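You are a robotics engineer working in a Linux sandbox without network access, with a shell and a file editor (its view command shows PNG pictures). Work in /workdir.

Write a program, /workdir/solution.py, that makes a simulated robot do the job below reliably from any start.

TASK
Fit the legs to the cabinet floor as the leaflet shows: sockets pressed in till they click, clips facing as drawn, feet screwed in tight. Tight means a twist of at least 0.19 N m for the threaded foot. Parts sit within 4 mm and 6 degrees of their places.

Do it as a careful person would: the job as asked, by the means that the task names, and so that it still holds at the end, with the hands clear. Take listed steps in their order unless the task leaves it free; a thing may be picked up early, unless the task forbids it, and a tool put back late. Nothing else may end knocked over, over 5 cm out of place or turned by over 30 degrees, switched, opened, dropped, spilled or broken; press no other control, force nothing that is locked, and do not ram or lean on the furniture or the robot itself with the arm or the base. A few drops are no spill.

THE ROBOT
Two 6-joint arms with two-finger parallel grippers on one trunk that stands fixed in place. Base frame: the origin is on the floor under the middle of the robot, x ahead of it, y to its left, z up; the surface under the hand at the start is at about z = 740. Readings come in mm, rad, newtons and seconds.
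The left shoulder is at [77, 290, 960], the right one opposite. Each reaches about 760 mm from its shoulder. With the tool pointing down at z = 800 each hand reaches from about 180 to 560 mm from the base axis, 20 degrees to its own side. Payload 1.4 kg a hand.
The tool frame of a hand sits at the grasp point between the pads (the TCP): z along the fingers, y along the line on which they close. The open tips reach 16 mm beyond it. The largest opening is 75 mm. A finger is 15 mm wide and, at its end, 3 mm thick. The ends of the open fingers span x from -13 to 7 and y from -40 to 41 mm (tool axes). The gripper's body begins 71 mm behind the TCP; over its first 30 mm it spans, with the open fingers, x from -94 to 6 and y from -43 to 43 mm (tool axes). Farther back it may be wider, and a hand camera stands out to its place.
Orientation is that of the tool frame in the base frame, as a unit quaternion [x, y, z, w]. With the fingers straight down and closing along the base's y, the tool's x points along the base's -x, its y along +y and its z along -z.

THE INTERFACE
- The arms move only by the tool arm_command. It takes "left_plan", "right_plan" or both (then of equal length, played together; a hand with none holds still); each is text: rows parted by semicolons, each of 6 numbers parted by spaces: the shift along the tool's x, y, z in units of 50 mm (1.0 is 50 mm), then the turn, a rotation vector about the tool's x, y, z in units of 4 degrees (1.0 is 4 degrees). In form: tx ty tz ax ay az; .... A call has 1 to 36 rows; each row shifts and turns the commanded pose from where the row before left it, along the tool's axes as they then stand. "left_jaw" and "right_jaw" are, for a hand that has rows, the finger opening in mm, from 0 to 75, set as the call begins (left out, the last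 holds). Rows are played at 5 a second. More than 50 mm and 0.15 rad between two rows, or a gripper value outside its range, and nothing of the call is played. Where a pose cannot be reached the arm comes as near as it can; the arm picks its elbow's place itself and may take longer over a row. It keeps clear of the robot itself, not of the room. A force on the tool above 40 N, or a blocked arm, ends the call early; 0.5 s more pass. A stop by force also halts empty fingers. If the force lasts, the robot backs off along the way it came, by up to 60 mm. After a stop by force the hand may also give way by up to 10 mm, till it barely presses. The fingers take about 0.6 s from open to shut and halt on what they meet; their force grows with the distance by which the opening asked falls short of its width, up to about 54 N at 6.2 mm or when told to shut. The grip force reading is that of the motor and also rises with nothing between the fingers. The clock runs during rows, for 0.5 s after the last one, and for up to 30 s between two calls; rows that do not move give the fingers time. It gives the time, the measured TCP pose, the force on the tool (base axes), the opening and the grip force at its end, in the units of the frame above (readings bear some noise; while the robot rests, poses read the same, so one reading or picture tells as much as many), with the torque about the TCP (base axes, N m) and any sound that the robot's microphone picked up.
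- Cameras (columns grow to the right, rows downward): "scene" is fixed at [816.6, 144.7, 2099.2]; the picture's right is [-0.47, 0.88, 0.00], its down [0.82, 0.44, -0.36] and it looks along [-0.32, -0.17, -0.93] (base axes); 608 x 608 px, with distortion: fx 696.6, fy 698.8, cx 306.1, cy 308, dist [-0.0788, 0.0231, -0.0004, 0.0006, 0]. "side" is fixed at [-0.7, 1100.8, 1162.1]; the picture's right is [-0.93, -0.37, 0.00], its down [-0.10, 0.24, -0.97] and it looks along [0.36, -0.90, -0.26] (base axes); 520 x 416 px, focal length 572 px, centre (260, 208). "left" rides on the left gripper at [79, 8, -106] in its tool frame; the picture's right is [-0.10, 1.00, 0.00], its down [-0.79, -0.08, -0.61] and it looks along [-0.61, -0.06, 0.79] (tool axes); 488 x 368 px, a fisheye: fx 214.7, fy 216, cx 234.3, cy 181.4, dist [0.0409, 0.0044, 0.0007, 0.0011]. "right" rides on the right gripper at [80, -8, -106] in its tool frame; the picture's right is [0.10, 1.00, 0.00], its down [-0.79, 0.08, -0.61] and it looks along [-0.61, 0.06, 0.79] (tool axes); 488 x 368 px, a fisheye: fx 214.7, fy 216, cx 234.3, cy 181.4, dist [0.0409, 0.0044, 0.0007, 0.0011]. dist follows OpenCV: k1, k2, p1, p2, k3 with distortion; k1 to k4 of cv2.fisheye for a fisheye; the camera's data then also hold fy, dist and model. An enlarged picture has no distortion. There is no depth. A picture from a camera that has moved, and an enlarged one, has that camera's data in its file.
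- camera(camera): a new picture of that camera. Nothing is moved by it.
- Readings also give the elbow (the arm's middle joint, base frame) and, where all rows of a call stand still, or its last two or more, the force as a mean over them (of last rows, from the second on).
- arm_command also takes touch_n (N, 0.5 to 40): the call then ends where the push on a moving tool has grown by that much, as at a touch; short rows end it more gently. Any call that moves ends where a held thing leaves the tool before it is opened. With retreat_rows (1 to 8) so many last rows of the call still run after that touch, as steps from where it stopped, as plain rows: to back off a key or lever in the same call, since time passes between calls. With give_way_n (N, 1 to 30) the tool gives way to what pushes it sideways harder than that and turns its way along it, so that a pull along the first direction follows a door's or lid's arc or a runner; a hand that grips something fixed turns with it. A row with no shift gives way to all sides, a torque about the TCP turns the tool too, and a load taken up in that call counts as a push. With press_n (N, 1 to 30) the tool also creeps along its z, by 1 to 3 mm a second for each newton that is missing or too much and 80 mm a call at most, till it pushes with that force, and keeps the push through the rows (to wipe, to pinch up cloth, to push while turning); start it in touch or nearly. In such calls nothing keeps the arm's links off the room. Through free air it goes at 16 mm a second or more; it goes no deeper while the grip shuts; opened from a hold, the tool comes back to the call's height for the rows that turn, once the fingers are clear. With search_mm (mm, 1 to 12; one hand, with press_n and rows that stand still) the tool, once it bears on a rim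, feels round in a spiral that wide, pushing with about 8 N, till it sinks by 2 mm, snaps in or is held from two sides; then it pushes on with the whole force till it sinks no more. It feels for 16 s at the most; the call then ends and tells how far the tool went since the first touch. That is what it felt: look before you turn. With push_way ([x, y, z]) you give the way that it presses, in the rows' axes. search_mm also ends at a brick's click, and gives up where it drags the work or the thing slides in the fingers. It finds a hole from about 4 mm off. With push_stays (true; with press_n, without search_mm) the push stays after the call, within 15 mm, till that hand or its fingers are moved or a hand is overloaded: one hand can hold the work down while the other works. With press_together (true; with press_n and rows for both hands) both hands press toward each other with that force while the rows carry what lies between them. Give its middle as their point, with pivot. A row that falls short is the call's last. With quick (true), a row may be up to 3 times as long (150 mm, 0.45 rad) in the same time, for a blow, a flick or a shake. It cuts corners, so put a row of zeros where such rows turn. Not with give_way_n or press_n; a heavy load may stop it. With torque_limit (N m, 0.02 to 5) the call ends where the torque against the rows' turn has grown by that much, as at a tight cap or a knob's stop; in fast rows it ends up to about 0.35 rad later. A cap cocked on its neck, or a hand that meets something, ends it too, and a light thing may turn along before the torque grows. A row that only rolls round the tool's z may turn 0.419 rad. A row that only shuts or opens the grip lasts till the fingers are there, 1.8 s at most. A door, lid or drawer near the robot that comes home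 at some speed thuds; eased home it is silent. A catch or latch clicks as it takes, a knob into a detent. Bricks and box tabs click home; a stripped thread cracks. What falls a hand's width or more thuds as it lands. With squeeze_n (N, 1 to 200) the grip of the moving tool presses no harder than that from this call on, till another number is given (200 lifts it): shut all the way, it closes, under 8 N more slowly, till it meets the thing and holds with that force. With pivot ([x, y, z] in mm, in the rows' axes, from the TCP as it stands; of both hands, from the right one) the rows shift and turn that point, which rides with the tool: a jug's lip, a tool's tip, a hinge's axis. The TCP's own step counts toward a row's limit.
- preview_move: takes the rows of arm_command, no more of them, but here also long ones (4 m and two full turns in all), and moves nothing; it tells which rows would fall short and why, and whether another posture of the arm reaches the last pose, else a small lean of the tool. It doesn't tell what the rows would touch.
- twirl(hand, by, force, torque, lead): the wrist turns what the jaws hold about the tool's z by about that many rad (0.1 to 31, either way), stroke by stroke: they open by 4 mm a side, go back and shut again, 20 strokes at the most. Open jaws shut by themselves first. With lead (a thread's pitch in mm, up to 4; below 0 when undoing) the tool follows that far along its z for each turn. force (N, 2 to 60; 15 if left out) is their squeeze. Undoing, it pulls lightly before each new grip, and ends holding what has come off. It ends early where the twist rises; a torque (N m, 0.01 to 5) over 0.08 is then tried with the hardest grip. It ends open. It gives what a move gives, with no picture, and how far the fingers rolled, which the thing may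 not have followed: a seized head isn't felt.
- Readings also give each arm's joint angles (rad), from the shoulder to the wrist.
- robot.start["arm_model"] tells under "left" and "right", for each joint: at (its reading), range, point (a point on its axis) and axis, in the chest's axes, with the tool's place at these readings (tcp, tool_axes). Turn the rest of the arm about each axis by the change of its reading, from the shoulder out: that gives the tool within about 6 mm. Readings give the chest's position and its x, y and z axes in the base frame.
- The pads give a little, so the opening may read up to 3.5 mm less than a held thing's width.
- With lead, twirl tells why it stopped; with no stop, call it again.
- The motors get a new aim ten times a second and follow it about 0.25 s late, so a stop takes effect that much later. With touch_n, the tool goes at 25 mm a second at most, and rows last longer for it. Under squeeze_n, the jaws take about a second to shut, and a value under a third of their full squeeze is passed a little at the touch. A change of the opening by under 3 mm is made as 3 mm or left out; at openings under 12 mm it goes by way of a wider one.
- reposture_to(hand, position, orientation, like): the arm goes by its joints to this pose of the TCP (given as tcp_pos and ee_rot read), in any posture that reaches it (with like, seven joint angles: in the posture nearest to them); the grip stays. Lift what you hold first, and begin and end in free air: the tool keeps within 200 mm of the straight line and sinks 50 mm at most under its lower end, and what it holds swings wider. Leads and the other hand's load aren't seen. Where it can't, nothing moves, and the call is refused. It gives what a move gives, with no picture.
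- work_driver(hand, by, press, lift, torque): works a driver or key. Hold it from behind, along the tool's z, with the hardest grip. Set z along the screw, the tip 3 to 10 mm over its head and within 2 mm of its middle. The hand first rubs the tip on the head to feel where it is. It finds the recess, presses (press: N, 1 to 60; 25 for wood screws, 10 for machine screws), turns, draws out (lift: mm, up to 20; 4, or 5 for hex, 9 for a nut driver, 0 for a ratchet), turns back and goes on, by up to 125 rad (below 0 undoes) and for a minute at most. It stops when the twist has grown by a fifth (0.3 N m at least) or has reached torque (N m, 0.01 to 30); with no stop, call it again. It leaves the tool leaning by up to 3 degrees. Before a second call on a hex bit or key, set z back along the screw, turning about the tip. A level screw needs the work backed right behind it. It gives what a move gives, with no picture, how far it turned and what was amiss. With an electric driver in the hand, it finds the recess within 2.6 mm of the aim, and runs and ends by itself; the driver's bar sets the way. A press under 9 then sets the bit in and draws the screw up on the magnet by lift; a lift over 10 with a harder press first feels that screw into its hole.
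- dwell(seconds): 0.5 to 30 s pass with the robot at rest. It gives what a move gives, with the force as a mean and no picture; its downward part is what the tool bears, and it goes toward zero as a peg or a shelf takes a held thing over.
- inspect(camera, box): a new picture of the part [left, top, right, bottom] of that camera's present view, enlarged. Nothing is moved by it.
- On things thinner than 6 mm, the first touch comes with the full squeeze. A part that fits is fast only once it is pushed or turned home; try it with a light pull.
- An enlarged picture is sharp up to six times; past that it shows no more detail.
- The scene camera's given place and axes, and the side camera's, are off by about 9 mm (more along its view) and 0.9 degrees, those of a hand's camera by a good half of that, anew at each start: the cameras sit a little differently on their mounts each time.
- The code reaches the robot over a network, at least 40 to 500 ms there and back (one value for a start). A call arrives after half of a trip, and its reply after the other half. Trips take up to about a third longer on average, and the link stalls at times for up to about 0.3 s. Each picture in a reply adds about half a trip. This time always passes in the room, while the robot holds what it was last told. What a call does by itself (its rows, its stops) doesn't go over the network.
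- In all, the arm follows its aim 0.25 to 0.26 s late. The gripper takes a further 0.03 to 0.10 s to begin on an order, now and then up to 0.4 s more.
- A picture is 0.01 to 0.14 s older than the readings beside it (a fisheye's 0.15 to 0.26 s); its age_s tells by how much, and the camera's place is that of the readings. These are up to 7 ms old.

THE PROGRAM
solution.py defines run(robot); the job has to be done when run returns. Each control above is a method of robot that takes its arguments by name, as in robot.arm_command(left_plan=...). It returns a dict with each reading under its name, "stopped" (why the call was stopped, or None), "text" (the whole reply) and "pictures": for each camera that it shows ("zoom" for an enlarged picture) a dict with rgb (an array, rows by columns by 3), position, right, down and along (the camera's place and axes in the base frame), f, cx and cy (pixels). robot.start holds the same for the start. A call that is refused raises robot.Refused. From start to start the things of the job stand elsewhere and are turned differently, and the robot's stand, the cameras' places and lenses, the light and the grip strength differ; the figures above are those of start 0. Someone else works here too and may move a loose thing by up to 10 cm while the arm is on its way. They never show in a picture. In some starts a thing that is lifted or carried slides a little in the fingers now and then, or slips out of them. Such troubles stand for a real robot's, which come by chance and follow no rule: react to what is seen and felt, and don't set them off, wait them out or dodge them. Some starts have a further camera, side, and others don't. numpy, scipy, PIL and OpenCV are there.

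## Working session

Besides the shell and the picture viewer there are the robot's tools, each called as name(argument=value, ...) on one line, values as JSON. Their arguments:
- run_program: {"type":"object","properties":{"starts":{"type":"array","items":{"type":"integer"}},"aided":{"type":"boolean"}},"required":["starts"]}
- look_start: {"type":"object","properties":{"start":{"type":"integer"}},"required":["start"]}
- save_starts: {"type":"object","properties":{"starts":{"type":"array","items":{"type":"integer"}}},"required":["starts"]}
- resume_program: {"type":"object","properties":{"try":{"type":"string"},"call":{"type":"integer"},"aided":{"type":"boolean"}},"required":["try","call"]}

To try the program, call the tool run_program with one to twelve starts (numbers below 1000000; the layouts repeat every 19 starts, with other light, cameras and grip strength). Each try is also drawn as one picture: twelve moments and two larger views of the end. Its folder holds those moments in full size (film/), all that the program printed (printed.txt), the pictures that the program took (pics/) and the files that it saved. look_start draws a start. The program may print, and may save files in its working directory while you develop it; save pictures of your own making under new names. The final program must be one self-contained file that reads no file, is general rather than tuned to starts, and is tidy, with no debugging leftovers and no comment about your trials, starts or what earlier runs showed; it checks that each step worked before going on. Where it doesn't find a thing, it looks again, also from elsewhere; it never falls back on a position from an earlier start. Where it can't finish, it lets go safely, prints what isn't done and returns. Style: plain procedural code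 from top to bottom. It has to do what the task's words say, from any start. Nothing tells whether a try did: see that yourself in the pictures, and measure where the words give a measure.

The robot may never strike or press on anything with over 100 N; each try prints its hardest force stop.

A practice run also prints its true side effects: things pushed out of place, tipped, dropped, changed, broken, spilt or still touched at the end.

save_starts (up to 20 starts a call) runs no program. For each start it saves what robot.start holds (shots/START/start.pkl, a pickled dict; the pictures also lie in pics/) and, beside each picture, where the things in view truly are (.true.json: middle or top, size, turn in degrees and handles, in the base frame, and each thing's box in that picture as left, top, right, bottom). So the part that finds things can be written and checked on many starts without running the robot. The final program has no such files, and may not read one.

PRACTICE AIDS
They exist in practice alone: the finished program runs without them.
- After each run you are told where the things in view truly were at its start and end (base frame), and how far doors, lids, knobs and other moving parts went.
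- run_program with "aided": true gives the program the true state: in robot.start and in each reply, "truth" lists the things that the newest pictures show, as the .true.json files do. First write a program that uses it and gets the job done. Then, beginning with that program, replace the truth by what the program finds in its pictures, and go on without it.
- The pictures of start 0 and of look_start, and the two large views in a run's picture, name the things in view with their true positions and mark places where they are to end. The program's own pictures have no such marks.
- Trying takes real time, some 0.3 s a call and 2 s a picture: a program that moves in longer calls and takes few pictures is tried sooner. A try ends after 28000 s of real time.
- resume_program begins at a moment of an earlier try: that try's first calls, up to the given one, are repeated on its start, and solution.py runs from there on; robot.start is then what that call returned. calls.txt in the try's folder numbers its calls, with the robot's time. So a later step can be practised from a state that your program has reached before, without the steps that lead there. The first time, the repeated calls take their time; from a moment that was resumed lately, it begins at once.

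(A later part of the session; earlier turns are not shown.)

run_program(starts=[241,356,334,314,322,352,335,351,349,332], aided=true)

```text
start 241: the program ran to its end; ended at 2499 s after 1363 calls; force stops 0; side effects: none; picture: runs/064_start241/film.png
truly, at the start (base frame, mm): leg tube middle [528.0, 157.0, 804.0], turned -90.0 degrees; leg tube middle [537.0, -416.0, 804.0], turned -24.0 degrees; leg tube middle [594.0, 157.0, 804.0], turned -90.0 degrees; leg tube middle [594.0, -367.0, 804.0], turned -90.0 degrees; kickboard clip middle [355.0, 272.0, 759.0], turned 99.0 degrees; kickboard clip middle [352.0, -465.0, 759.0], turned -92.0 degrees; kickboard clip middle [426.0, 310.0, 759.0], turned -141.0 degrees; kickboard clip middle [435.0, -466.0, 759.0], turned -84.0 degrees; leg socket middle [354.0, 180.0, 772.0], turned -1.0 degrees; threaded foot middle [590.0, 312.0, 774.0], turned 173.0 degrees; leg socket middle [365.0, -377.0, 772.0], turned -90.0 degrees; threaded foot middle [524.0, -483.0, 774.0], turned 1.0 degrees; leg socket middle [454.0, 185.0, 772.0], turned -171.0 degrees; threaded foot middle [605.0, 240.0, 774.0], turned -90.0 degrees; leg socket middle [450.0, -377.0, 772.0], turned -90.0 degrees; threaded foot middle [605.0, -450.0, 774.0], turned -90.0 degrees
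truly, at the end (base frame, mm): leg tube middle [569.0, 54.0, 826.0], turned 100.0 degrees; leg tube middle [568.0, -266.0, 826.0], turned -2.0 degrees; leg tube middle [400.0, 55.0, 826.0], turned -79.0 degrees; leg tube middle [399.0, -265.0, 826.0], turned -87.0 degrees; kickboard clip middle [401.0, 68.0, 807.0], turned 176.0 degrees; kickboard clip middle [388.0, 55.0, 821.0], turned -88.0 degrees; kickboard clip middle [569.0, 66.0, 807.0], turned -177.0 degrees; kickboard clip middle [387.0, -265.0, 807.0], turned -92.0 degrees; leg socket middle [400.0, 55.0, 779.0], turned -16.0 degrees; threaded foot middle [399.0, -265.0, 871.0], turned 64.0 degrees; leg socket middle [568.0, -266.0, 779.0], turned 30.0 degrees; threaded foot middle [568.0, -266.0, 871.0], turned 48.0 degrees; leg socket middle [570.0, 54.0, 779.0], turned 175.0 degrees; threaded foot middle [569.0, 54.0, 871.0], turned 84.0 degrees; leg socket middle [398.0, -265.0, 779.0], turned -64.0 degrees; threaded foot middle [400.0, 55.0, 871.0], turned 2.0 degrees
Setback: a foot is no longer where it was
Done.

start 356: the program ran to its end; ended at 2589 s after 1359 calls; force stops 0; side effects: none; picture: runs/064_start356/film.png
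truly, at the start (base frame, mm): leg tube middle [392.0, 312.0, 804.0], turned -91.0 degrees; leg tube middle [378.0, -367.0, 804.0], turned -90.0 degrees; leg tube middle [444.0, 157.0, 804.0], turned -90.0 degrees; leg tube middle [444.0, -367.0, 804.0], turned -90.0 degrees; kickboard clip middle [202.0, 256.0, 759.0], turned -96.0 degrees; kickboard clip middle [207.0, -463.0, 759.0], turned -30.0 degrees; kickboard clip middle [250.0, 320.0, 759.0], turned 175.0 degrees; kickboard clip middle [285.0, -466.0, 759.0], turned -84.0 degrees; leg socket middle [215.0, 167.0, 772.0], turned -90.0 degrees; threaded foot middle [374.0, 206.0, 774.0], turned -91.0 degrees; leg socket middle [215.0, -377.0, 772.0], turned -90.0 degrees; threaded foot middle [372.0, -450.0, 774.0], turned -90.0 degrees; leg socket middle [278.0, 244.0, 772.0], turned 80.0 degrees; threaded foot middle [455.0, 240.0, 774.0], turned -90.0 degrees; leg socket middle [300.0, -377.0, 772.0], turned -90.0 degrees; threaded foot middle [455.0, -450.0, 774.0], turned -90.0 degrees
truly, at the end (base frame, mm): leg tube middle [422.0, 54.0, 826.0], turned -151.0 degrees; leg tube middle [422.0, -266.0, 826.0], turned -88.0 degrees; leg tube middle [252.0, 54.0, 826.0], turned -107.0 degrees; leg tube middle [252.0, -266.0, 826.0], turned -87.0 degrees; kickboard clip middle [252.0, 68.0, 807.0], turned -179.0 degrees; kickboard clip middle [240.0, -266.0, 807.0], turned -86.0 degrees; kickboard clip middle [421.0, 66.0, 807.0], turned -177.0 degrees; kickboard clip middle [240.0, 54.0, 821.0], turned -88.0 degrees; leg socket middle [252.0, 55.0, 779.0], turned -117.0 degrees; threaded foot middle [422.0, 54.0, 871.0], turned -87.0 degrees; leg socket middle [421.0, -266.0, 779.0], turned -54.0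 degrees; threaded foot middle [422.0, -266.0, 871.0], turned -85.0 degrees; leg socket middle [422.0, 54.0, 779.0], turned 7.0 degrees; threaded foot middle [252.0, 54.0, 871.0], turned -118.0 degrees; leg socket middle [251.0, -265.0, 779.0], turned 6.0 degrees; threaded foot middle [252.0, -266.0, 871.0], turned -93.0 degrees
Setback: there is no clear way for the arm
Done.

start 334: the program ran to its end; ended at 2498 s after 1303 calls; force stops 0; side effects: none; picture: runs/064_start334/film.png
truly, at the start (base frame, mm): leg tube middle [390.0, 419.0, 804.0], turned -97.0 degrees; leg tube middle [478.0, -217.0, 804.0], turned -90.0 degrees; leg tube middle [479.0, 307.0, 804.0], turned 141.0 degrees; leg tube middle [544.0, -217.0, 804.0], turned -90.0 degrees; kickboard clip middle [331.0, 466.0, 759.0], turned 173.0 degrees; kickboard clip middle [302.0, -315.0, 759.0], turned -92.0 degrees; kickboard clip middle [485.0, 470.0, 759.0], turned 70.0 degrees; kickboard clip middle [367.0, -311.0, 759.0], turned -7.0 degrees; leg socket middle [315.0, 317.0, 772.0], turned -90.0 degrees; threaded foot middle [560.0, 472.0, 774.0], turned 86.0 degrees; leg socket middle [315.0, -227.0, 772.0], turned -90.0 degrees; threaded foot middle [472.0, -300.0, 774.0], turned -90.0 degrees; leg socket middle [400.0, 317.0, 772.0], turned -90.0 degrees; threaded foot middle [555.0, 390.0, 774.0], turned -90.0 degrees; leg socket middle [400.0, -227.0, 772.0], turned -90.0 degrees; threaded foot middle [555.0, -300.0, 774.0], turned -90.0 degrees
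truly, at the end (base frame, mm): leg tube middle [521.0, 205.0, 826.0], turned -27.0 degrees; leg tube middle [522.0, -115.0, 826.0], turned 14.0 degrees; leg tube middle [351.0, 205.0, 826.0], turned 142.0 degrees; leg tube middle [352.0, -115.0, 826.0], turned -84.0 degrees; kickboard clip middle [521.0, 217.0, 807.0], turned 178.0 degrees; kickboard clip middle [339.0, 204.0, 821.0], turned -88.0 degrees; kickboard clip middle [351.0, 218.0, 807.0], turned 179.0 degrees; kickboard clip middle [340.0, -116.0, 807.0], turned -86.0 degrees; leg socket middle [521.0, 205.0, 780.0], turned -161.0 degrees; threaded foot middle [351.0, 205.0, 871.0], turned 85.0 degrees; leg socket middle [521.0, -115.0, 779.0], turned 15.0 degrees; threaded foot middle [522.0, -115.0, 871.0], turned 23.0 degrees; leg socket middle [351.0, 205.0, 779.0], turned 172.0 degrees; threaded foot middle [521.0, 205.0, 871.0], turned -5.0 degrees; leg socket middle [351.0, -115.0, 779.0], turned -163.0 degrees; threaded foot middle [352.0, -115.0, 871.0], turned -86.0 degrees
Setback: a socket is no longer where it was
Done.

start 314: the program ran to its end; ended at 2576 s after 1395 calls; force stops 0; side effects: none; picture: runs/064_start314/film.png
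truly, at the start (base frame, mm): leg tube middle [363.0, 322.0, 804.0], turned 105.0 degrees; leg tube middle [428.0, -367.0, 804.0], turned -90.0 degrees; leg tube middle [427.0, 158.0, 804.0], turned 155.0 degrees; leg tube middle [494.0, -367.0, 804.0], turned -90.0 degrees; kickboard clip middle [426.0, 309.0, 759.0], turned 73.0 degrees; kickboard clip middle [252.0, -465.0, 759.0], turned -92.0 degrees; kickboard clip middle [335.0, 254.0, 759.0], turned -88.0 degrees; kickboard clip middle [335.0, -466.0, 759.0], turned -84.0 degrees; leg socket middle [265.0, 167.0, 772.0], turned -90.0 degrees; threaded foot middle [422.0, 240.0, 774.0], turned -90.0 degrees; leg socket middle [265.0, -377.0, 772.0], turned -90.0 degrees; threaded foot middle [422.0, -450.0, 774.0], turned -90.0 degrees; leg socket middle [350.0, 167.0, 772.0], turned -90.0 degrees; threaded foot middle [622.0, 285.0, 762.0], turned -1.0 degrees; leg socket middle [350.0, -377.0, 772.0], turned -90.0 degrees; threaded foot middle [505.0, -450.0, 774.0], turned -90.0 degrees
truly, at the end (base frame, mm): leg tube middle [471.0, 53.0, 826.0], turned 111.0 degrees; leg tube middle [470.0, -266.0, 826.0], turned -100.0 degrees; leg tube middle [302.0, 54.0, 826.0], turned 147.0 degrees; leg tube middle [300.0, -266.0, 826.0], turned -77.0 degrees; kickboard clip middle [301.0, 67.0, 807.0], turned -179.0 degrees; kickboard clip middle [288.0, -266.0, 807.0], turned -92.0 degrees; kickboard clip middle [471.0, 65.0, 807.0], turned 180.0 degrees; kickboard clip middle [290.0, 54.0, 821.0], turned -90.0 degrees; leg socket middle [471.0, 54.0, 779.0], turned 171.0 degrees; threaded foot middle [471.0, 53.0, 871.0], turned -50.0 degrees; leg socket middle [470.0, -266.0, 779.0], turned -55.0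 degrees; threaded foot middle [470.0, -266.0, 871.0], turned -85.0 degrees; leg socket middle [301.0, 54.0, 779.0], turned -43.0 degrees; threaded foot middle [300.0, -266.0, 871.0], turned 40.0 degrees; leg socket middle [300.0, -266.0, 779.0], turned 6.0 degrees; threaded foot middle [302.0, 54.0, 871.0], turned -7.0 degrees
Done.

start 322: the program ran to its end; ended at 3683 s after 1617 calls; force stops 0; side effects: none; picture: runs/064_start322/film.png
truly, at the start (base frame, mm): leg tube middle [377.0, 402.0, 804.0], turned -174.0 degrees; leg tube middle [378.0, -267.0, 804.0], turned -90.0 degrees; leg tube middle [444.0, 257.0, 804.0], turned -90.0 degrees; leg tube middle [444.0, -267.0, 804.0], turned -90.0 degrees; kickboard clip middle [202.0, 356.0, 759.0], turned -96.0 degrees; kickboard clip middle [202.0, -365.0, 759.0], turned -92.0 degrees; kickboard clip middle [300.0, 416.0, 759.0], turned 11.0 degrees; kickboard clip middle [275.0, -361.0, 759.0], turned 118.0 degrees; leg socket middle [215.0, 267.0, 772.0], turned -90.0 degrees; threaded foot middle [280.0, 349.0, 774.0], turned 90.0 degrees; leg socket middle [208.0, -284.0, 772.0], turned -170.0 degrees; threaded foot middle [375.0, -382.0, 774.0], turned -6.0 degrees; leg socket middle [330.0, 252.0, 773.0], turned 178.0 degrees; threaded foot middle [447.0, 392.0, 774.0], turned -111.0 degrees; leg socket middle [300.0, -277.0, 772.0], turned -90.0 degrees; threaded foot middle [455.0, -350.0, 774.0], turned -90.0 degrees
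truly, at the end (base frame, mm): leg tube middle [421.0, 153.0, 826.0], turned 121.0 degrees; leg tube middle [420.0, -166.0, 826.0], turned -101.0 degrees; leg tube middle [251.0, 154.0, 826.0], turned -89.0 degrees; leg tube middle [250.0, -166.0, 826.0], turned -66.0 degrees; kickboard clip middle [251.0, 168.0, 807.0], turned 180.0 degrees; kickboard clip middle [238.0, -165.0, 807.0], turned -91.0 degrees; kickboard clip middle [421.0, 166.0, 807.0], turned 178.0 degrees; kickboard clip middle [239.0, 155.0, 821.0], turned -91.0 degrees; leg socket middle [251.0, 155.0, 779.0], turned -163.0 degrees; threaded foot middle [421.0, 153.0, 871.0], turned 29.0 degrees; leg socket middle [250.0, -165.0, 780.0], turned -97.0 degrees; threaded foot middle [420.0, -166.0, 871.0], turned 50.0 degrees; leg socket middle [421.0, 154.0, 779.0], turned 154.0 degrees; threaded foot middle [251.0, 154.0, 871.0], turned -180.0 degrees; leg socket middle [420.0, -166.0, 779.0], turned -163.0 degrees; threaded foot middle [250.0, -166.0, 871.0], turned -50.0 degrees
Setback: a clip is no longer where it was
Setback: a move was stopped
Setback: there is no clear way for the arm
Done.

start 352: the program ran to its end; ended at 2583 s after 1349 calls; force stops 0; side effects: none; picture: runs/064_start352/film.png
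truly, at the start (base frame, mm): leg tube middle [363.0, 322.0, 804.0], turned 105.0 degrees; leg tube middle [428.0, -367.0, 804.0], turned -90.0 degrees; leg tube middle [427.0, 158.0, 804.0], turned 155.0 degrees; leg tube middle [494.0, -367.0, 804.0], turned -90.0 degrees; kickboard clip middle [426.0, 309.0, 759.0], turned 73.0 degrees; kickboard clip middle [252.0, -465.0, 759.0], turned -92.0 degrees; kickboard clip middle [335.0, 255.0, 759.0], turned -88.0 degrees; kickboard clip middle [335.0, -466.0, 759.0], turned -84.0 degrees; leg socket middle [265.0, 167.0, 772.0], turned -90.0 degrees; threaded foot middle [422.0, 240.0, 774.0], turned -90.0 degrees; leg socket middle [265.0, -377.0, 772.0], turned -90.0 degrees; threaded foot middle [422.0, -450.0, 774.0], turned -90.0 degrees; leg socket middle [350.0, 167.0, 772.0], turned -90.0 degrees; threaded foot middle [622.0, 286.0, 762.0], turned -1.0 degrees; leg socket middle [350.0, -377.0, 772.0], turned -90.0 degrees; threaded foot middle [505.0, -450.0, 774.0], turned -90.0 degrees
truly, at the end (base frame, mm): leg tube middle [470.0, 54.0, 826.0], turned 158.0 degrees; leg tube middle [470.0, -266.0, 826.0], turned -98.0 degrees; leg tube middle [301.0, 55.0, 826.0], turned 139.0 degrees; leg tube middle [300.0, -265.0, 826.0], turned -91.0 degrees; kickboard clip middle [300.0, 68.0, 807.0], turned -177.0 degrees; kickboard clip middle [288.0, -264.0, 807.0], turned -93.0 degrees; kickboard clip middle [470.0, 66.0, 807.0], turned -179.0 degrees; kickboard clip middle [289.0, 55.0, 821.0], turned -91.0 degrees; leg socket middle [471.0, 54.0, 779.0], turned 173.0 degrees; threaded foot middle [470.0, 54.0, 871.0], turned -19.0 degrees; leg socket middle [469.0, -266.0, 779.0], turned -55.0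 degrees; threaded foot middle [470.0, -266.0, 871.0], turned -75.0 degrees; leg socket middle [301.0, 55.0, 779.0], turned -42.0 degrees; threaded foot middle [300.0, -265.0, 871.0], turned -6.0 degrees; leg socket middle [299.0, -265.0, 779.0], turned 5.0 degrees; threaded foot middle [301.0, 55.0, 871.0], turned -25.0 degrees
Setback: a foot isn't seen where it was
Done.

start 335: the program ran to its end; ended at 3137 s after 1725 calls; force stops 0; side effects: none; picture: runs/064_start335/film.png
truly, at the start (base frame, mm): leg tube middle [364.0, 353.0, 804.0], turned 29.0 degrees; leg tube middle [528.0, -317.0, 804.0], turned -90.0 degrees; leg tube middle [594.0, 207.0, 804.0], turned -90.0 degrees; leg tube middle [594.0, -317.0, 804.0], turned -90.0 degrees; kickboard clip middle [504.0, 363.0, 759.0], turned -93.0 degrees; kickboard clip middle [352.0, -415.0, 759.0], turned -92.0 degrees; kickboard clip middle [435.0, 304.0, 759.0], turned -88.0 degrees; kickboard clip middle [435.0, -416.0, 759.0], turned -84.0 degrees; leg socket middle [351.0, 211.0, 772.0], turned 81.0 degrees; threaded foot middle [522.0, 290.0, 774.0], turned -90.0 degrees; leg socket middle [365.0, -327.0, 772.0], turned -90.0 degrees; threaded foot middle [522.0, -400.0, 774.0], turned -90.0 degrees; leg socket middle [450.0, 217.0, 772.0], turned -90.0 degrees; threaded foot middle [651.0, 303.0, 760.0], turned 53.0 degrees; leg socket middle [450.0, -327.0, 772.0], turned -90.0 degrees; threaded foot middle [605.0, -400.0, 774.0], turned -90.0 degrees
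truly, at the end (base frame, mm): leg tube middle [571.0, 103.0, 826.0], turned -150.0 degrees; leg tube middle [572.0, -216.0, 826.0], turned -13.0 degrees; leg tube middle [402.0, 104.0, 826.0], turned -97.0 degrees; leg tube middle [402.0, -216.0, 826.0], turned -83.0 degrees; kickboard clip middle [401.0, 117.0, 807.0], turned -176.0 degrees; kickboard clip middle [390.0, 104.0, 821.0], turned -91.0 degrees; kickboard clip middle [571.0, 115.0, 807.0], turned -179.0 degrees; kickboard clip middle [390.0, -217.0, 807.0], turned -87.0 degrees; leg socket middle [401.0, 104.0, 779.0], turned 60.0 degrees; threaded foot middle [571.0, 103.0, 871.0], turned 104.0 degrees; leg socket middle [571.0, -216.0, 779.0], turned 28.0 degrees; threaded foot middle [572.0, -216.0, 871.0], turned 2.0 degrees; leg socket middle [571.0, 104.0, 779.0], turned -102.0 degrees; threaded foot middle [402.0, -216.0, 871.0], turned 135.0 degrees; leg socket middle [401.0, -216.0, 779.0], turned 5.0 degrees; threaded foot middle [402.0, 104.0, 871.0], turned -4.0 degrees
Setback: a foot isn't rightly between the fingers
Setback: a foot isn't seen where it was
Done.

start 351: the program ran to its end; ended at 2868 s after 1249 calls; force stops 0; side effects: none; picture: runs/064_start351/film.png
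truly, at the start (base frame, mm): leg tube middle [478.0, 207.0, 804.0], turned -90.0 degrees; leg tube middle [478.0, -317.0, 804.0], turned -90.0 degrees; leg tube middle [327.0, 287.0, 804.0], turned 33.0 degrees; leg tube middle [544.0, -317.0, 804.0], turned -90.0 degrees; kickboard clip middle [325.0, 377.0, 759.0], turned 83.0 degrees; kickboard clip middle [294.0, -394.0, 759.0], turned 103.0 degrees; kickboard clip middle [403.0, 351.0, 759.0], turned 119.0 degrees; kickboard clip middle [385.0, -416.0, 759.0], turned -84.0 degrees; leg socket middle [306.0, 210.0, 772.0], turned 116.0 degrees; threaded foot middle [482.0, 325.0, 774.0], turned 178.0 degrees; leg socket middle [294.0, -316.0, 772.0], turned -13.0 degrees; threaded foot middle [472.0, -400.0, 774.0], turned -90.0 degrees; leg socket middle [400.0, 217.0, 772.0], turned -90.0 degrees; threaded foot middle [563.0, 368.0, 774.0], turned 161.0 degrees; leg socket middle [400.0, -327.0, 772.0], turned -90.0 degrees; threaded foot middle [542.0, -428.0, 774.0], turned -1.0 degrees
truly, at the end (base frame, mm): leg tube middle [351.0, 104.0, 826.0], turned -92.0 degrees; leg tube middle [519.0, -217.0, 826.0], turned 4.0 degrees; leg tube middle [520.0, 103.0, 826.0], turned -44.0 degrees; leg tube middle [350.0, -216.0, 826.0], turned 1.0 degrees; kickboard clip middle [520.0, 115.0, 807.0], turned 180.0 degrees; kickboard clip middle [339.0, 105.0, 821.0], turned -92.0 degrees; kickboard clip middle [350.0, 118.0, 807.0], turned -179.0 degrees; kickboard clip middle [338.0, -216.0, 807.0], turned -89.0 degrees; leg socket middle [520.0, 104.0, 779.0], turned 8.0 degrees; threaded foot middle [520.0, 103.0, 871.0], turned 174.0 degrees; leg socket middle [519.0, -216.0, 779.0], turned -15.0 degrees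; threaded foot middle [519.0, -217.0, 871.0], turned 15.0 degrees; leg socket middle [350.0, 104.0, 779.0], turned -30.0 degrees; threaded foot middle [351.0, 104.0, 871.0], turned 146.0 degrees; leg socket middle [349.0, -216.0, 779.0], turned 6.0 degrees; threaded foot middle [350.0, -216.0, 871.0], turned 118.0 degrees
Done.

start 349: the program ran to its end; ended at 3436 s after 1635 calls; force stops 0; side effects: none; picture: runs/064_start349/film.png
truly, at the start (base frame, mm): leg tube middle [477.0, 371.0, 804.0], turned 103.0 degrees; leg tube middle [528.0, -317.0, 804.0], turned -90.0 degrees; leg tube middle [594.0, 207.0, 804.0], turned -90.0 degrees; leg tube middle [594.0, -317.0, 804.0], turned -90.0 degrees; kickboard clip middle [376.0, 283.0, 759.0], turned -76.0 degrees; kickboard clip middle [344.0, -404.0, 759.0], turned 143.0 degrees; kickboard clip middle [550.0, 373.0, 759.0], turned 78.0 degrees; kickboard clip middle [435.0, -416.0, 759.0], turned -84.0 degrees; leg socket middle [377.0, 207.0, 772.0], turned 100.0 degrees; threaded foot middle [404.0, 369.0, 774.0], turned 158.0 degrees; leg socket middle [365.0, -327.0, 772.0], turned -90.0 degrees; threaded foot middle [522.0, -400.0, 774.0], turned -90.0 degrees; leg socket middle [450.0, 217.0, 772.0], turned -90.0 degrees; threaded foot middle [728.0, 370.0, 762.0], turned -125.0 degrees; leg socket middle [450.0, -315.0, 772.0], turned -21.0 degrees; threaded foot middle [605.0, -400.0, 774.0], turned -90.0 degrees
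truly, at the end (base frame, mm): leg tube middle [572.0, 105.0, 826.0], turned -41.0 degrees; leg tube middle [573.0, -214.0, 826.0], turned 16.0 degrees; leg tube middle [403.0, 106.0, 826.0], turned -112.0 degrees; leg tube middle [403.0, -214.0, 826.0], turned -100.0 degrees; kickboard clip middle [573.0, 117.0, 807.0], turned 177.0 degrees; kickboard clip middle [391.0, 106.0, 821.0], turned -90.0 degrees; kickboard clip middle [402.0, 119.0, 807.0], turned -177.0 degrees; kickboard clip middle [391.0, -214.0, 807.0], turned -92.0 degrees; leg socket middle [572.0, 106.0, 779.0], turned 99.0 degrees; threaded foot middle [572.0, 105.0, 871.0], turned 10.0 degrees; leg socket middle [573.0, -214.0, 779.0], turned -64.0 degrees; threaded foot middle [573.0, -214.0, 871.0], turned 14.0 degrees; leg socket middle [402.0, 106.0, 779.0], turned -114.0 degrees; threaded foot middle [403.0, -214.0, 871.0], turned -129.0 degrees; leg socket middle [403.0, -214.0, 779.0], turned -92.0 degrees; threaded foot middle [403.0, 106.0, 871.0], turned -32.0 degrees
Setback: a foot isn't seen where it was
Done.

start 332: the program ran to its end; ended at 2197 s after 1173 calls; force stops 0; side effects: none; picture: runs/064_start332/film.png
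truly, at the start (base frame, mm): leg tube middle [478.0, 207.0, 804.0], turned -90.0 degrees; leg tube middle [478.0, -317.0, 804.0], turned -90.0 degrees; leg tube middle [327.0, 287.0, 804.0], turned 34.0 degrees; leg tube middle [544.0, -317.0, 804.0], turned -90.0 degrees; kickboard clip middle [325.0, 378.0, 759.0], turned 83.0 degrees; kickboard clip middle [294.0, -394.0, 759.0], turned 103.0 degrees; kickboard clip middle [403.0, 351.0, 759.0], turned 119.0 degrees; kickboard clip middle [385.0, -416.0, 759.0], turned -84.0 degrees; leg socket middle [306.0, 210.0, 772.0], turned 116.0 degrees; threaded foot middle [482.0, 325.0, 774.0], turned 178.0 degrees; leg socket middle [294.0, -316.0, 772.0], turned -13.0 degrees; threaded foot middle [472.0, -400.0, 774.0], turned -90.0 degrees; leg socket middle [400.0, 217.0, 772.0], turned -90.0 degrees; threaded foot middle [563.0, 368.0, 774.0], turned 161.0 degrees; leg socket middle [400.0, -327.0, 772.0], turned -90.0 degrees; threaded foot middle [542.0, -428.0, 774.0], turned -1.0 degrees
truly, at the end (base frame, mm): leg tube middle [351.0, 104.0, 826.0], turned -111.0 degrees; leg tube middle [519.0, -216.0, 826.0], turned -67.0 degrees; leg tube middle [520.0, 103.0, 826.0], turned -45.0 degrees; leg tube middle [350.0, -215.0, 826.0], turned 4.0 degrees; kickboard clip middle [520.0, 115.0, 807.0], turned 179.0 degrees; kickboard clip middle [339.0, 105.0, 821.0], turned -92.0 degrees; kickboard clip middle [349.0, 118.0, 807.0], turned -176.0 degrees; kickboard clip middle [338.0, -215.0, 807.0], turned -90.0 degrees; leg socket middle [520.0, 104.0, 779.0], turned 8.0 degrees; threaded foot middle [520.0, 103.0, 871.0], turned 163.0 degrees; leg socket middle [519.0, -216.0, 779.0], turned -23.0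 degrees; threaded foot middle [519.0, -216.0, 871.0], turned -85.0 degrees; leg socket middle [350.0, 105.0, 779.0], turned -29.0 degrees; threaded foot middle [351.0, 104.0, 871.0], turned 117.0 degrees; leg socket middle [349.0, -215.0, 779.0], turned 5.0 degrees; threaded foot middle [350.0, -215.0, 871.0], turned 116.0 degrees
Done.
```

```bash
cd /workdir && cat an57.py && python3 an57.py 064 2>&1 | tail -50
```

```text
import re,sys,glob,numpy as np
# total relative turn of foot in tube from insertion: run-down end and final
for f in sorted(sum([glob.glob('runs/%s*/log.txt'%a) for a in sys.argv[1:]],[])):
    L=open(f).read().split('\n');start={};tube=None;legs={};cur=None
    for l in L:
        m=re.search(r'truth lean tube \[ *(\S+) +(\S+) .* yaw (\S+) ',l)
        if m: tube=float(m[3])
        m=re.search(r'truth seated foot \[ *(\S+) +(\S+) .* yaw (\S+) ',l)
        if m: legs[(np.sign(float(m[1])),np.sign(float(m[2])))]=dict(rel=(tube-float(m[3]))%360,tot=0,F=[],Q=[],S=[])
        m=re.search(r'strokes \((.*), (.*)\) (\w)\w+ (\d+) pitch (\d+)',l)
        if m: cur=legs[(np.sign(float(m[1])),np.sign(float(m[2])))];cur['p']=m[5]
        m=re.search(r' turn \S+ .* F \[(\S+), (\S+), (\S+)\]',l)
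        if m and 'down' not in cur: cur['Fz']=float(m[3]);cur['Fl']=np.hypot(float(m[1]),float(m[2]))
        m=re.search(r' tight \S+ (\d\S+) (\d+) (\S+) .* F \[(\S+), (\S+), (\S+)\]',l)
        if m: cur['Q'].append('B' if 'blocked' in l else 'F' if 'force' in l else m[3]);cur['P']=m[2]
        m=re.search(r'LEG (turn|twisted|tight) .*t\(\S+ \S+ z\d+ t(\d+) y(-?\d+)\) f\(\S+ \S+ z(\d+) t\d+ y(-?\d+)\)',l)
        if m:
            rel=(int(m[3])-int(m[5]))%360;cur['tot']+=(rel-cur['rel']+60)%360-60;cur['rel']=rel
            if m[1]=='twisted':
                cur.setdefault('down',cur['last']);cur['Q'].append(':%d'%(cur['tot']-cur['down']))
            cur['last']=cur['tot']
    for k,g in legs.items():
        if 'down' in g: print(f[14:17],'%+d%+d'%k,'p%-2s'%g['p'],'Fz%3.0f lat%2.0f'%(g['Fz'],g['Fl']),'down %d'%g['down'],'end %d'%g['tot'],'P'+g.get('P',''),' '.join(g['Q'][:14]).replace(' :',':'))
241 +1+1 p35 Fz 13 lat 5 down 1038 end 1079 P15 B:14 B:19 B:30 B:39 B:42 B:42 B:41
241 +1-1 p25 Fz 15 lat 6 down 1058 end 1074 P24 B:9 B:12 B:13 B:12 B:13 B:16 B:16
241 -1+1 p0  Fz 16 lat 4 down 1059 end 1078 P36 0.29:14 0.36:15 0.40:16 0.28:17 0.42:19 0.33:19 0.25:19
241 -1-1 p0  Fz 15 lat 3 down 1060 end 1084 P36 0.29:16 0.35:16 0.40:24 0.23:24 0.30:24 0.33:24 0.23:24
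314 +1+1 p20 Fz 20 lat 5 down 1062 end 1077 P31 B:15 0.21:14 B:14 B:14 B:14 B:14 B:15
314 +1-1 p0  Fz 16 lat 4 down 1057 end 1075 P36 0.28:15 0.28:15 0.35:18 0.26:18 0.29:18 0.29:17 0.24:18
314 -1+1 p0  Fz 18 lat 4 down 1060 end 1080 P36 0.37:14 0.32:14 0.38:14 0.32:20 0.33:20 0.33:20 0.26:20
314 -1-1 p0  Fz 16 lat 3 down 1058 end 1079 P36 0.31:12 0.35:12 0.32:13 0.32:14 0.27:15 0.32:22 0.23:21
322 +1+1 p0  Fz 15 lat 4 down 1059 end 1081 P36 0.33:15 0.33:17 0.29:18 0.27:23 0.34:22 0.27:22 0.19:22
322 +1-1 p0  Fz 17 lat 4 down 1058 end 1080 P36 0.31:13 0.28:14 0.28:21 0.31:23 0.37:23 0.30:23 0.26:22
322 -1+1 p0  Fz 16 lat 3 down 1057 end 1074 P36 0.27:14 0.29:15 0.31:15 0.29:16 0.28:16 0.28:18 0.25:17
322 -1-1 p0  Fz 14 lat 3 down 1058 end 1079 P36 0.25:14 0.41:14 0.30:14 0.33:14 0.29:13 0.33:20 0.31:21
332 +1+1 p25 Fz 18 lat 4 down 1057 end 1078 P27 B:16 B:21 B:21 B:21 B:22 B:21 B:21
332 +1-1 p10 Fz 16 lat 1 down 1060 end 1076 P32 0.26:12 0.33:14 B:14 0.23:15 0.33:16 B:16 0.25:16
332 -1+1 p0  Fz 16 lat 4 down 1057 end 1080 P36 0.31:16 0.33:16 0.33:15 0.29:23 0.35:23 0.31:23 0.24:23
332 -1-1 p0  Fz 16 lat 3 down 1057 end 1075 P36 0.31:11 0.34:15 0.38:16 0.28:18 0.37:17 0.32:17 0.30:18
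334 +1+1 p15 Fz 18 lat 1 down 1058 end 1080 P31 B:23 0.24:23 B:22 0.34:23 B:22 B:22 B:22
334 +1-1 p25 Fz 20 lat 5 down 1059 end 1079 P26 B:18 B:20 B:19 B:19 B:19 B:20 B:20
334 -1+1 p0  Fz 16 lat 4 down 1059 end 1079 P36 0.33:12 0.35:16 0.30:16 0.28:16 0.32:20 0.33:20 0.23:20
334 -1-1 p0  Fz 16 lat 4 down 1058 end 1079 P36 0.33:14 0.40:14 0.37:14 0.34:21 0.32:22 0.37:22 0.30:21
335 +1+1 p30 Fz 18 lat 6 down 1058 end 1073 P18 B:4 B:7 B:10 B:12 B:14 B:15 B:15
335 +1-1 p30 Fz 18 lat 5 down 1058 end 1076 P24 B:15 B:17 B:17 B:17 B:18 B:18 B:18
335 -1+1 p0  Fz 16 lat 5 down 1057 end 1074 P36 0.32:13 0.34:13 0.34:13 0.32:16 0.34:16 0.38:17 0.24:17
335 -1-1 p0  Fz 17 lat 3 down 1059 end 1078 P36 0.34:17 0.34:17 0.37:16 0.29:19 0.36:19 0.37:19 0.27:19
349 +1+1 p35 Fz 13 lat 5 down 1056 end 1073 P19 B:15 B:15 B:15 B:17 B:17 B:17 B:17
349 +1-1 p30 Fz 21 lat 6 down 1062 end 1080 P24 B:16 B:16 B:16 B:18 B:18 B:18 B:18
349 -1+1 p0  Fz 16 lat 4 down 1061 end 1082 P36 0.24:11 0.35:21 0.28:21 0.28:21 0.28:22 0.31:22 0.26:21
349 -1-1 p0  Fz 16 lat 3 down 1062 end 1083 P36 0.35:15 0.29:16 0.34:20 0.36:21 0.29:21 0.33:21 0.24:21
351 +1+1 p25 Fz 16 lat 4 down 1058 end 1080 P25 B:16 B:22 B:22 B:22 B:22 B:22 B:22
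351 +1-1 p5  Fz 15 lat 6 down 1057 end 1072 P32 B:12 0.34:12 B:15 B:15 0.28:16 B:16 0.23:15
351 -1+1 p0  Fz 16 lat 3 down 1056 end 1079 P36 0.35:15 0.37:24 0.37:23 0.30:24 0.35:23 0.32:24 0.20:23
351 -1-1 p0  Fz 16 lat 3 down 1057 end 1076 P36 0.29:12 0.32:12 0.37:17 0.28:17 0.35:17 0.30:19 0.27:19
352 +1+1 p20 Fz 21 lat 3 down 1059 end 1081 P31 B:21 B:21 B:21 B:21 B:21 B:21 B:22
352 +1-1 p0  Fz 14 lat 6 down 1057 end 1073 P36 0.30:14 0.32:15 0.35:15 0.22:16 0.34:16 0.33:15 0.22:16
352 -1+1 p0  Fz 18 lat 4 down 1059 end 1081 P36 0.30:14 0.42:22 0.35:22 0.32:22 0.41:22 0.37:22 0.25:22
352 -1-1 p0  Fz 16 lat 3 down 1057 end 1072 P36 0.26:14 0.39:14 0.34:15 0.28:15 0.40:16 0.24:15 0.27:15
356 +1+1 p5  Fz 18 lat 5 down 1059 end 1081 P35 0.33:13 0.36:13 0.39:15 0.48:22 0.33:22 0.40:22 0.29:22
356 +1-1 p0  Fz 17 lat 5 down 1058 end 1079 P36 0.30:14 0.37:21 0.25:22 0.31:21 0.39:21 0.25:21 0.23:21
356 -1+1 p0  Fz 16 lat 4 down 1057 end 1074 P36 0.32:14 0.28:14 0.34:15 0.31:15 0.28:15 0.38:17 0.20:17
356 -1-1 p0  Fz 17 lat 3 down 1057 end 1076 P36 0.35:15 0.35:15 0.35:15 0.32:15 0.35:19 0.34:19 0.20:19
```

```bash
cd /workdir && for d in runs/064_start*; do echo "== $d"; grep -E "SETBACK|FAILED|HEARD|REFUSED" $d/log.txt | cut -c1-150; grep -E " end " $d/log.txt | cut -c1-230; done
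```

```text
== runs/064_start241
#412 t664 c43 SETBACK a foot is no longer where it was 
#1360 t2498 c80    LEG end c(-1 12 z800 t0 y-177) t(-1 0 z774 t0 y100) f(-1 0 z849 t0 y84)
#1361 t2498 c80    LEG end t(0 0 z774 t0 y-2) f(0 0 z849 t0 y48)
#1362 t2498 c80    LEG end c(1 13 z800 t0 y176) c(-12 0 z814 t0 y-88) t(0 0 z774 t0 y-79) f(0 0 z849 t0 y2)
#1363 t2498 c80    LEG end c(-11 0 z800 t0 y-92) t(1 0 z774 t0 y-87) f(1 0 z849 t0 y64)
== runs/064_start314
#1392 t2576 c114    LEG end c(0 11 z800 t0 y180) t(0 -1 z774 t0 y111) f(0 -1 z849 t0 y-50)
#1393 t2576 c114    LEG end t(0 0 z774 t0 y-100) f(0 0 z849 t0 y-85)
#1394 t2576 c114    LEG end c(0 13 z800 t0 y-179) c(-11 0 z814 t0 y-90) t(1 0 z774 t0 y147) f(1 0 z849 t0 y-7)
#1395 t2576 c114    LEG end c(-12 0 z800 t0 y-92) t(0 0 z774 t0 y-77) f(0 0 z849 t0 y40)
== runs/064_start322
#326 t648 c37 SETBACK a clip is no longer where it was 
#1173 t2625 c74 SETBACK a move was stopped 
#1176 t2629 c74 SETBACK there is no clear way for the arm 
#1614 t3680 c115    LEG end c(0 12 z800 t0 y178) t(0 -1 z774 t0 y121) f(0 -1 z849 t0 y29)
#1615 t3680 c115    LEG end t(0 0 z774 t0 y-101) f(0 0 z849 t0 y50)
#1616 t3680 c115    LEG end c(0 13 z800 t0 y180) c(-12 0 z814 t0 y-91) t(0 -1 z774 t0 y-89) f(0 -1 z849 t0 y-180)
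#1617 t3680 c115    LEG end c(-12 0 z800 t0 y-91) t(0 -1 z774 t0 y-66) f(0 -1 z849 t0 y-50)
== runs/064_start332
#1170 t2196 c66    LEG end c(0 11 z800 t0 y179) t(0 -1 z774 t0 y-45) f(0 -1 z849 t0 y163)
#1171 t2196 c66    LEG end t(0 0 z774 t0 y-67) f(0 0 z849 t0 y-85)
#1172 t2196 c66    LEG end c(-1 13 z800 t0 y-176) c(-11 0 z814 t0 y-92) t(1 -1 z774 t0 y-111) f(1 -1 z849 t0 y117)
#1173 t2196 c66    LEG end c(-11 0 z800 t0 y-90) t(1 0 z774 t0 y4) f(1 0 z849 t0 y116)
== runs/064_start334
#51 t92 c23 SETBACK a socket is no longer where it was 
#1300 t2498 c101    LEG end c(0 12 z800 t0 y178) t(0 0 z774 t0 y-27) f(0 0 z849 t0 y-5)
#1301 t2498 c101    LEG end t(1 0 z774 t0 y14) f(1 0 z849 t0 y23)
#1302 t2498 c101    LEG end c(0 13 z800 t0 y179) c(-12 -1 z814 t1 y-88) t(0 0 z774 t0 y142) f(0 0 z849 t0 y85)
#1303 t2498 c101    LEG end c(-11 -1 z800 t0 y-86) t(1 0 z774 t0 y-84) f(1 0 z849 t0 y-86)
== runs/064_start335
#585 t950 c95 SETBACK a foot isn't rightly between the fingers 
#642 t1075 c130 SETBACK a foot isn't seen where it was 
#1722 t3137 c197    LEG end c(0 11 z800 t0 y-179) t(0 -1 z774 t0 y-150) f(0 -1 z849 t0 y104)
#1723 t3137 c197    LEG end t(1 0 z774 t0 y-13) f(1 0 z849 t0 y2)
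#1724 t3137 c197    LEG end c(0 13 z800 t0 y-176) c(-11 0 z814 t1 y-91) t(1 0 z774 t0 y-97) f(1 0 z849 t0 y-4)
#1725 t3137 c197    LEG end c(-11 -1 z800 t0 y-87) t(1 0 z774 t0 y-83) f(1 0 z849 t0 y135)
== runs/064_start349
#397 t725 c33 FAILED to put in
#424 t777 c35 FAILED to put in
#619 t1165 c72 SETBACK a foot isn't seen where it was 
#1632 t3434 c131    LEG end c(1 11 z800 t0 y177) t(0 -1 z774 t0 y-41) f(0 -1 z849 t0 y10)
#1633 t3434 c131    LEG end t(0 0 z774 t0 y16) f(0 0 z849 t0 y14)
#1634 t3434 c131    LEG end c(0 13 z800 t0 y-177) c(-11 0 z814 t0 y-90) t(1 0 z774 t0 y-112) f(1 0 z849 t0 y-32)
#1635 t3434 c131    LEG end c(-12 0 z800 t0 y-92) t(0 0 z774 t0 y-100) f(0 0 z849 t0 y-129)
== runs/064_start351
#1246 t2865 c84    LEG end c(0 11 z800 t0 y180) t(0 -1 z774 t0 y-44) f(0 -1 z849 t0 y174)
#1247 t2865 c84    LEG end t(0 -1 z774 t0 y4) f(0 -1 z849 t0 y15)
#1248 t2865 c84    LEG end c(0 14 z800 t0 y-179) c(-11 1 z814 t0 y-92) t(1 0 z774 t0 y-92) f(1 0 z849 t0 y146)
#1249 t2865 c84    LEG end c(-11 0 z800 t0 y-89) t(1 0 z774 t0 y1) f(1 0 z849 t0 y118)
== runs/064_start352
#529 t879 c77 SETBACK a foot isn't seen where it was 
#1346 t2582 c116    LEG end c(-1 12 z800 t0 y-179) t(-1 0 z774 t0 y158) f(-1 0 z849 t0 y-19)
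#1347 t2582 c116    LEG end t(1 0 z774 t0 y-98) f(1 0 z849 t0 y-75)
#1348 t2582 c117    LEG end c(-1 13 z800 t0 y-177) c(-12 0 z814 t0 y-91) t(0 0 z774 t0 y139) f(0 0 z849 t0 y-25)
#1349 t2582 c117    LEG end c(-11 1 z800 t0 y-93) t(1 0 z774 t0 y-91) f(1 0 z849 t0 y-6)
== runs/064_start356
#413 t693 c60 FAILED to put in
#1247 t2367 c103 SETBACK there is no clear way for the arm 
#1356 t2588 c113    LEG end c(-1 12 z800 t0 y-177) t(0 0 z774 t0 y-151) f(0 0 z849 t0 y-87)
#1357 t2588 c113    LEG end t(1 0 z774 t0 y-88) f(1 0 z849 t0 y-85)
#1358 t2588 c113    LEG end c(0 13 z800 t0 y-179) c(-12 -1 z814 t0 y-88) t(0 -1 z774 t0 y-107) f(0 -1 z849 t0 y-118)
#1359 t2588 c113    LEG end c(-11 -1 z800 t0 y-86) t(1 -1 z774 t0 y-87) f(1 -1 z849 t0 y-93)
```

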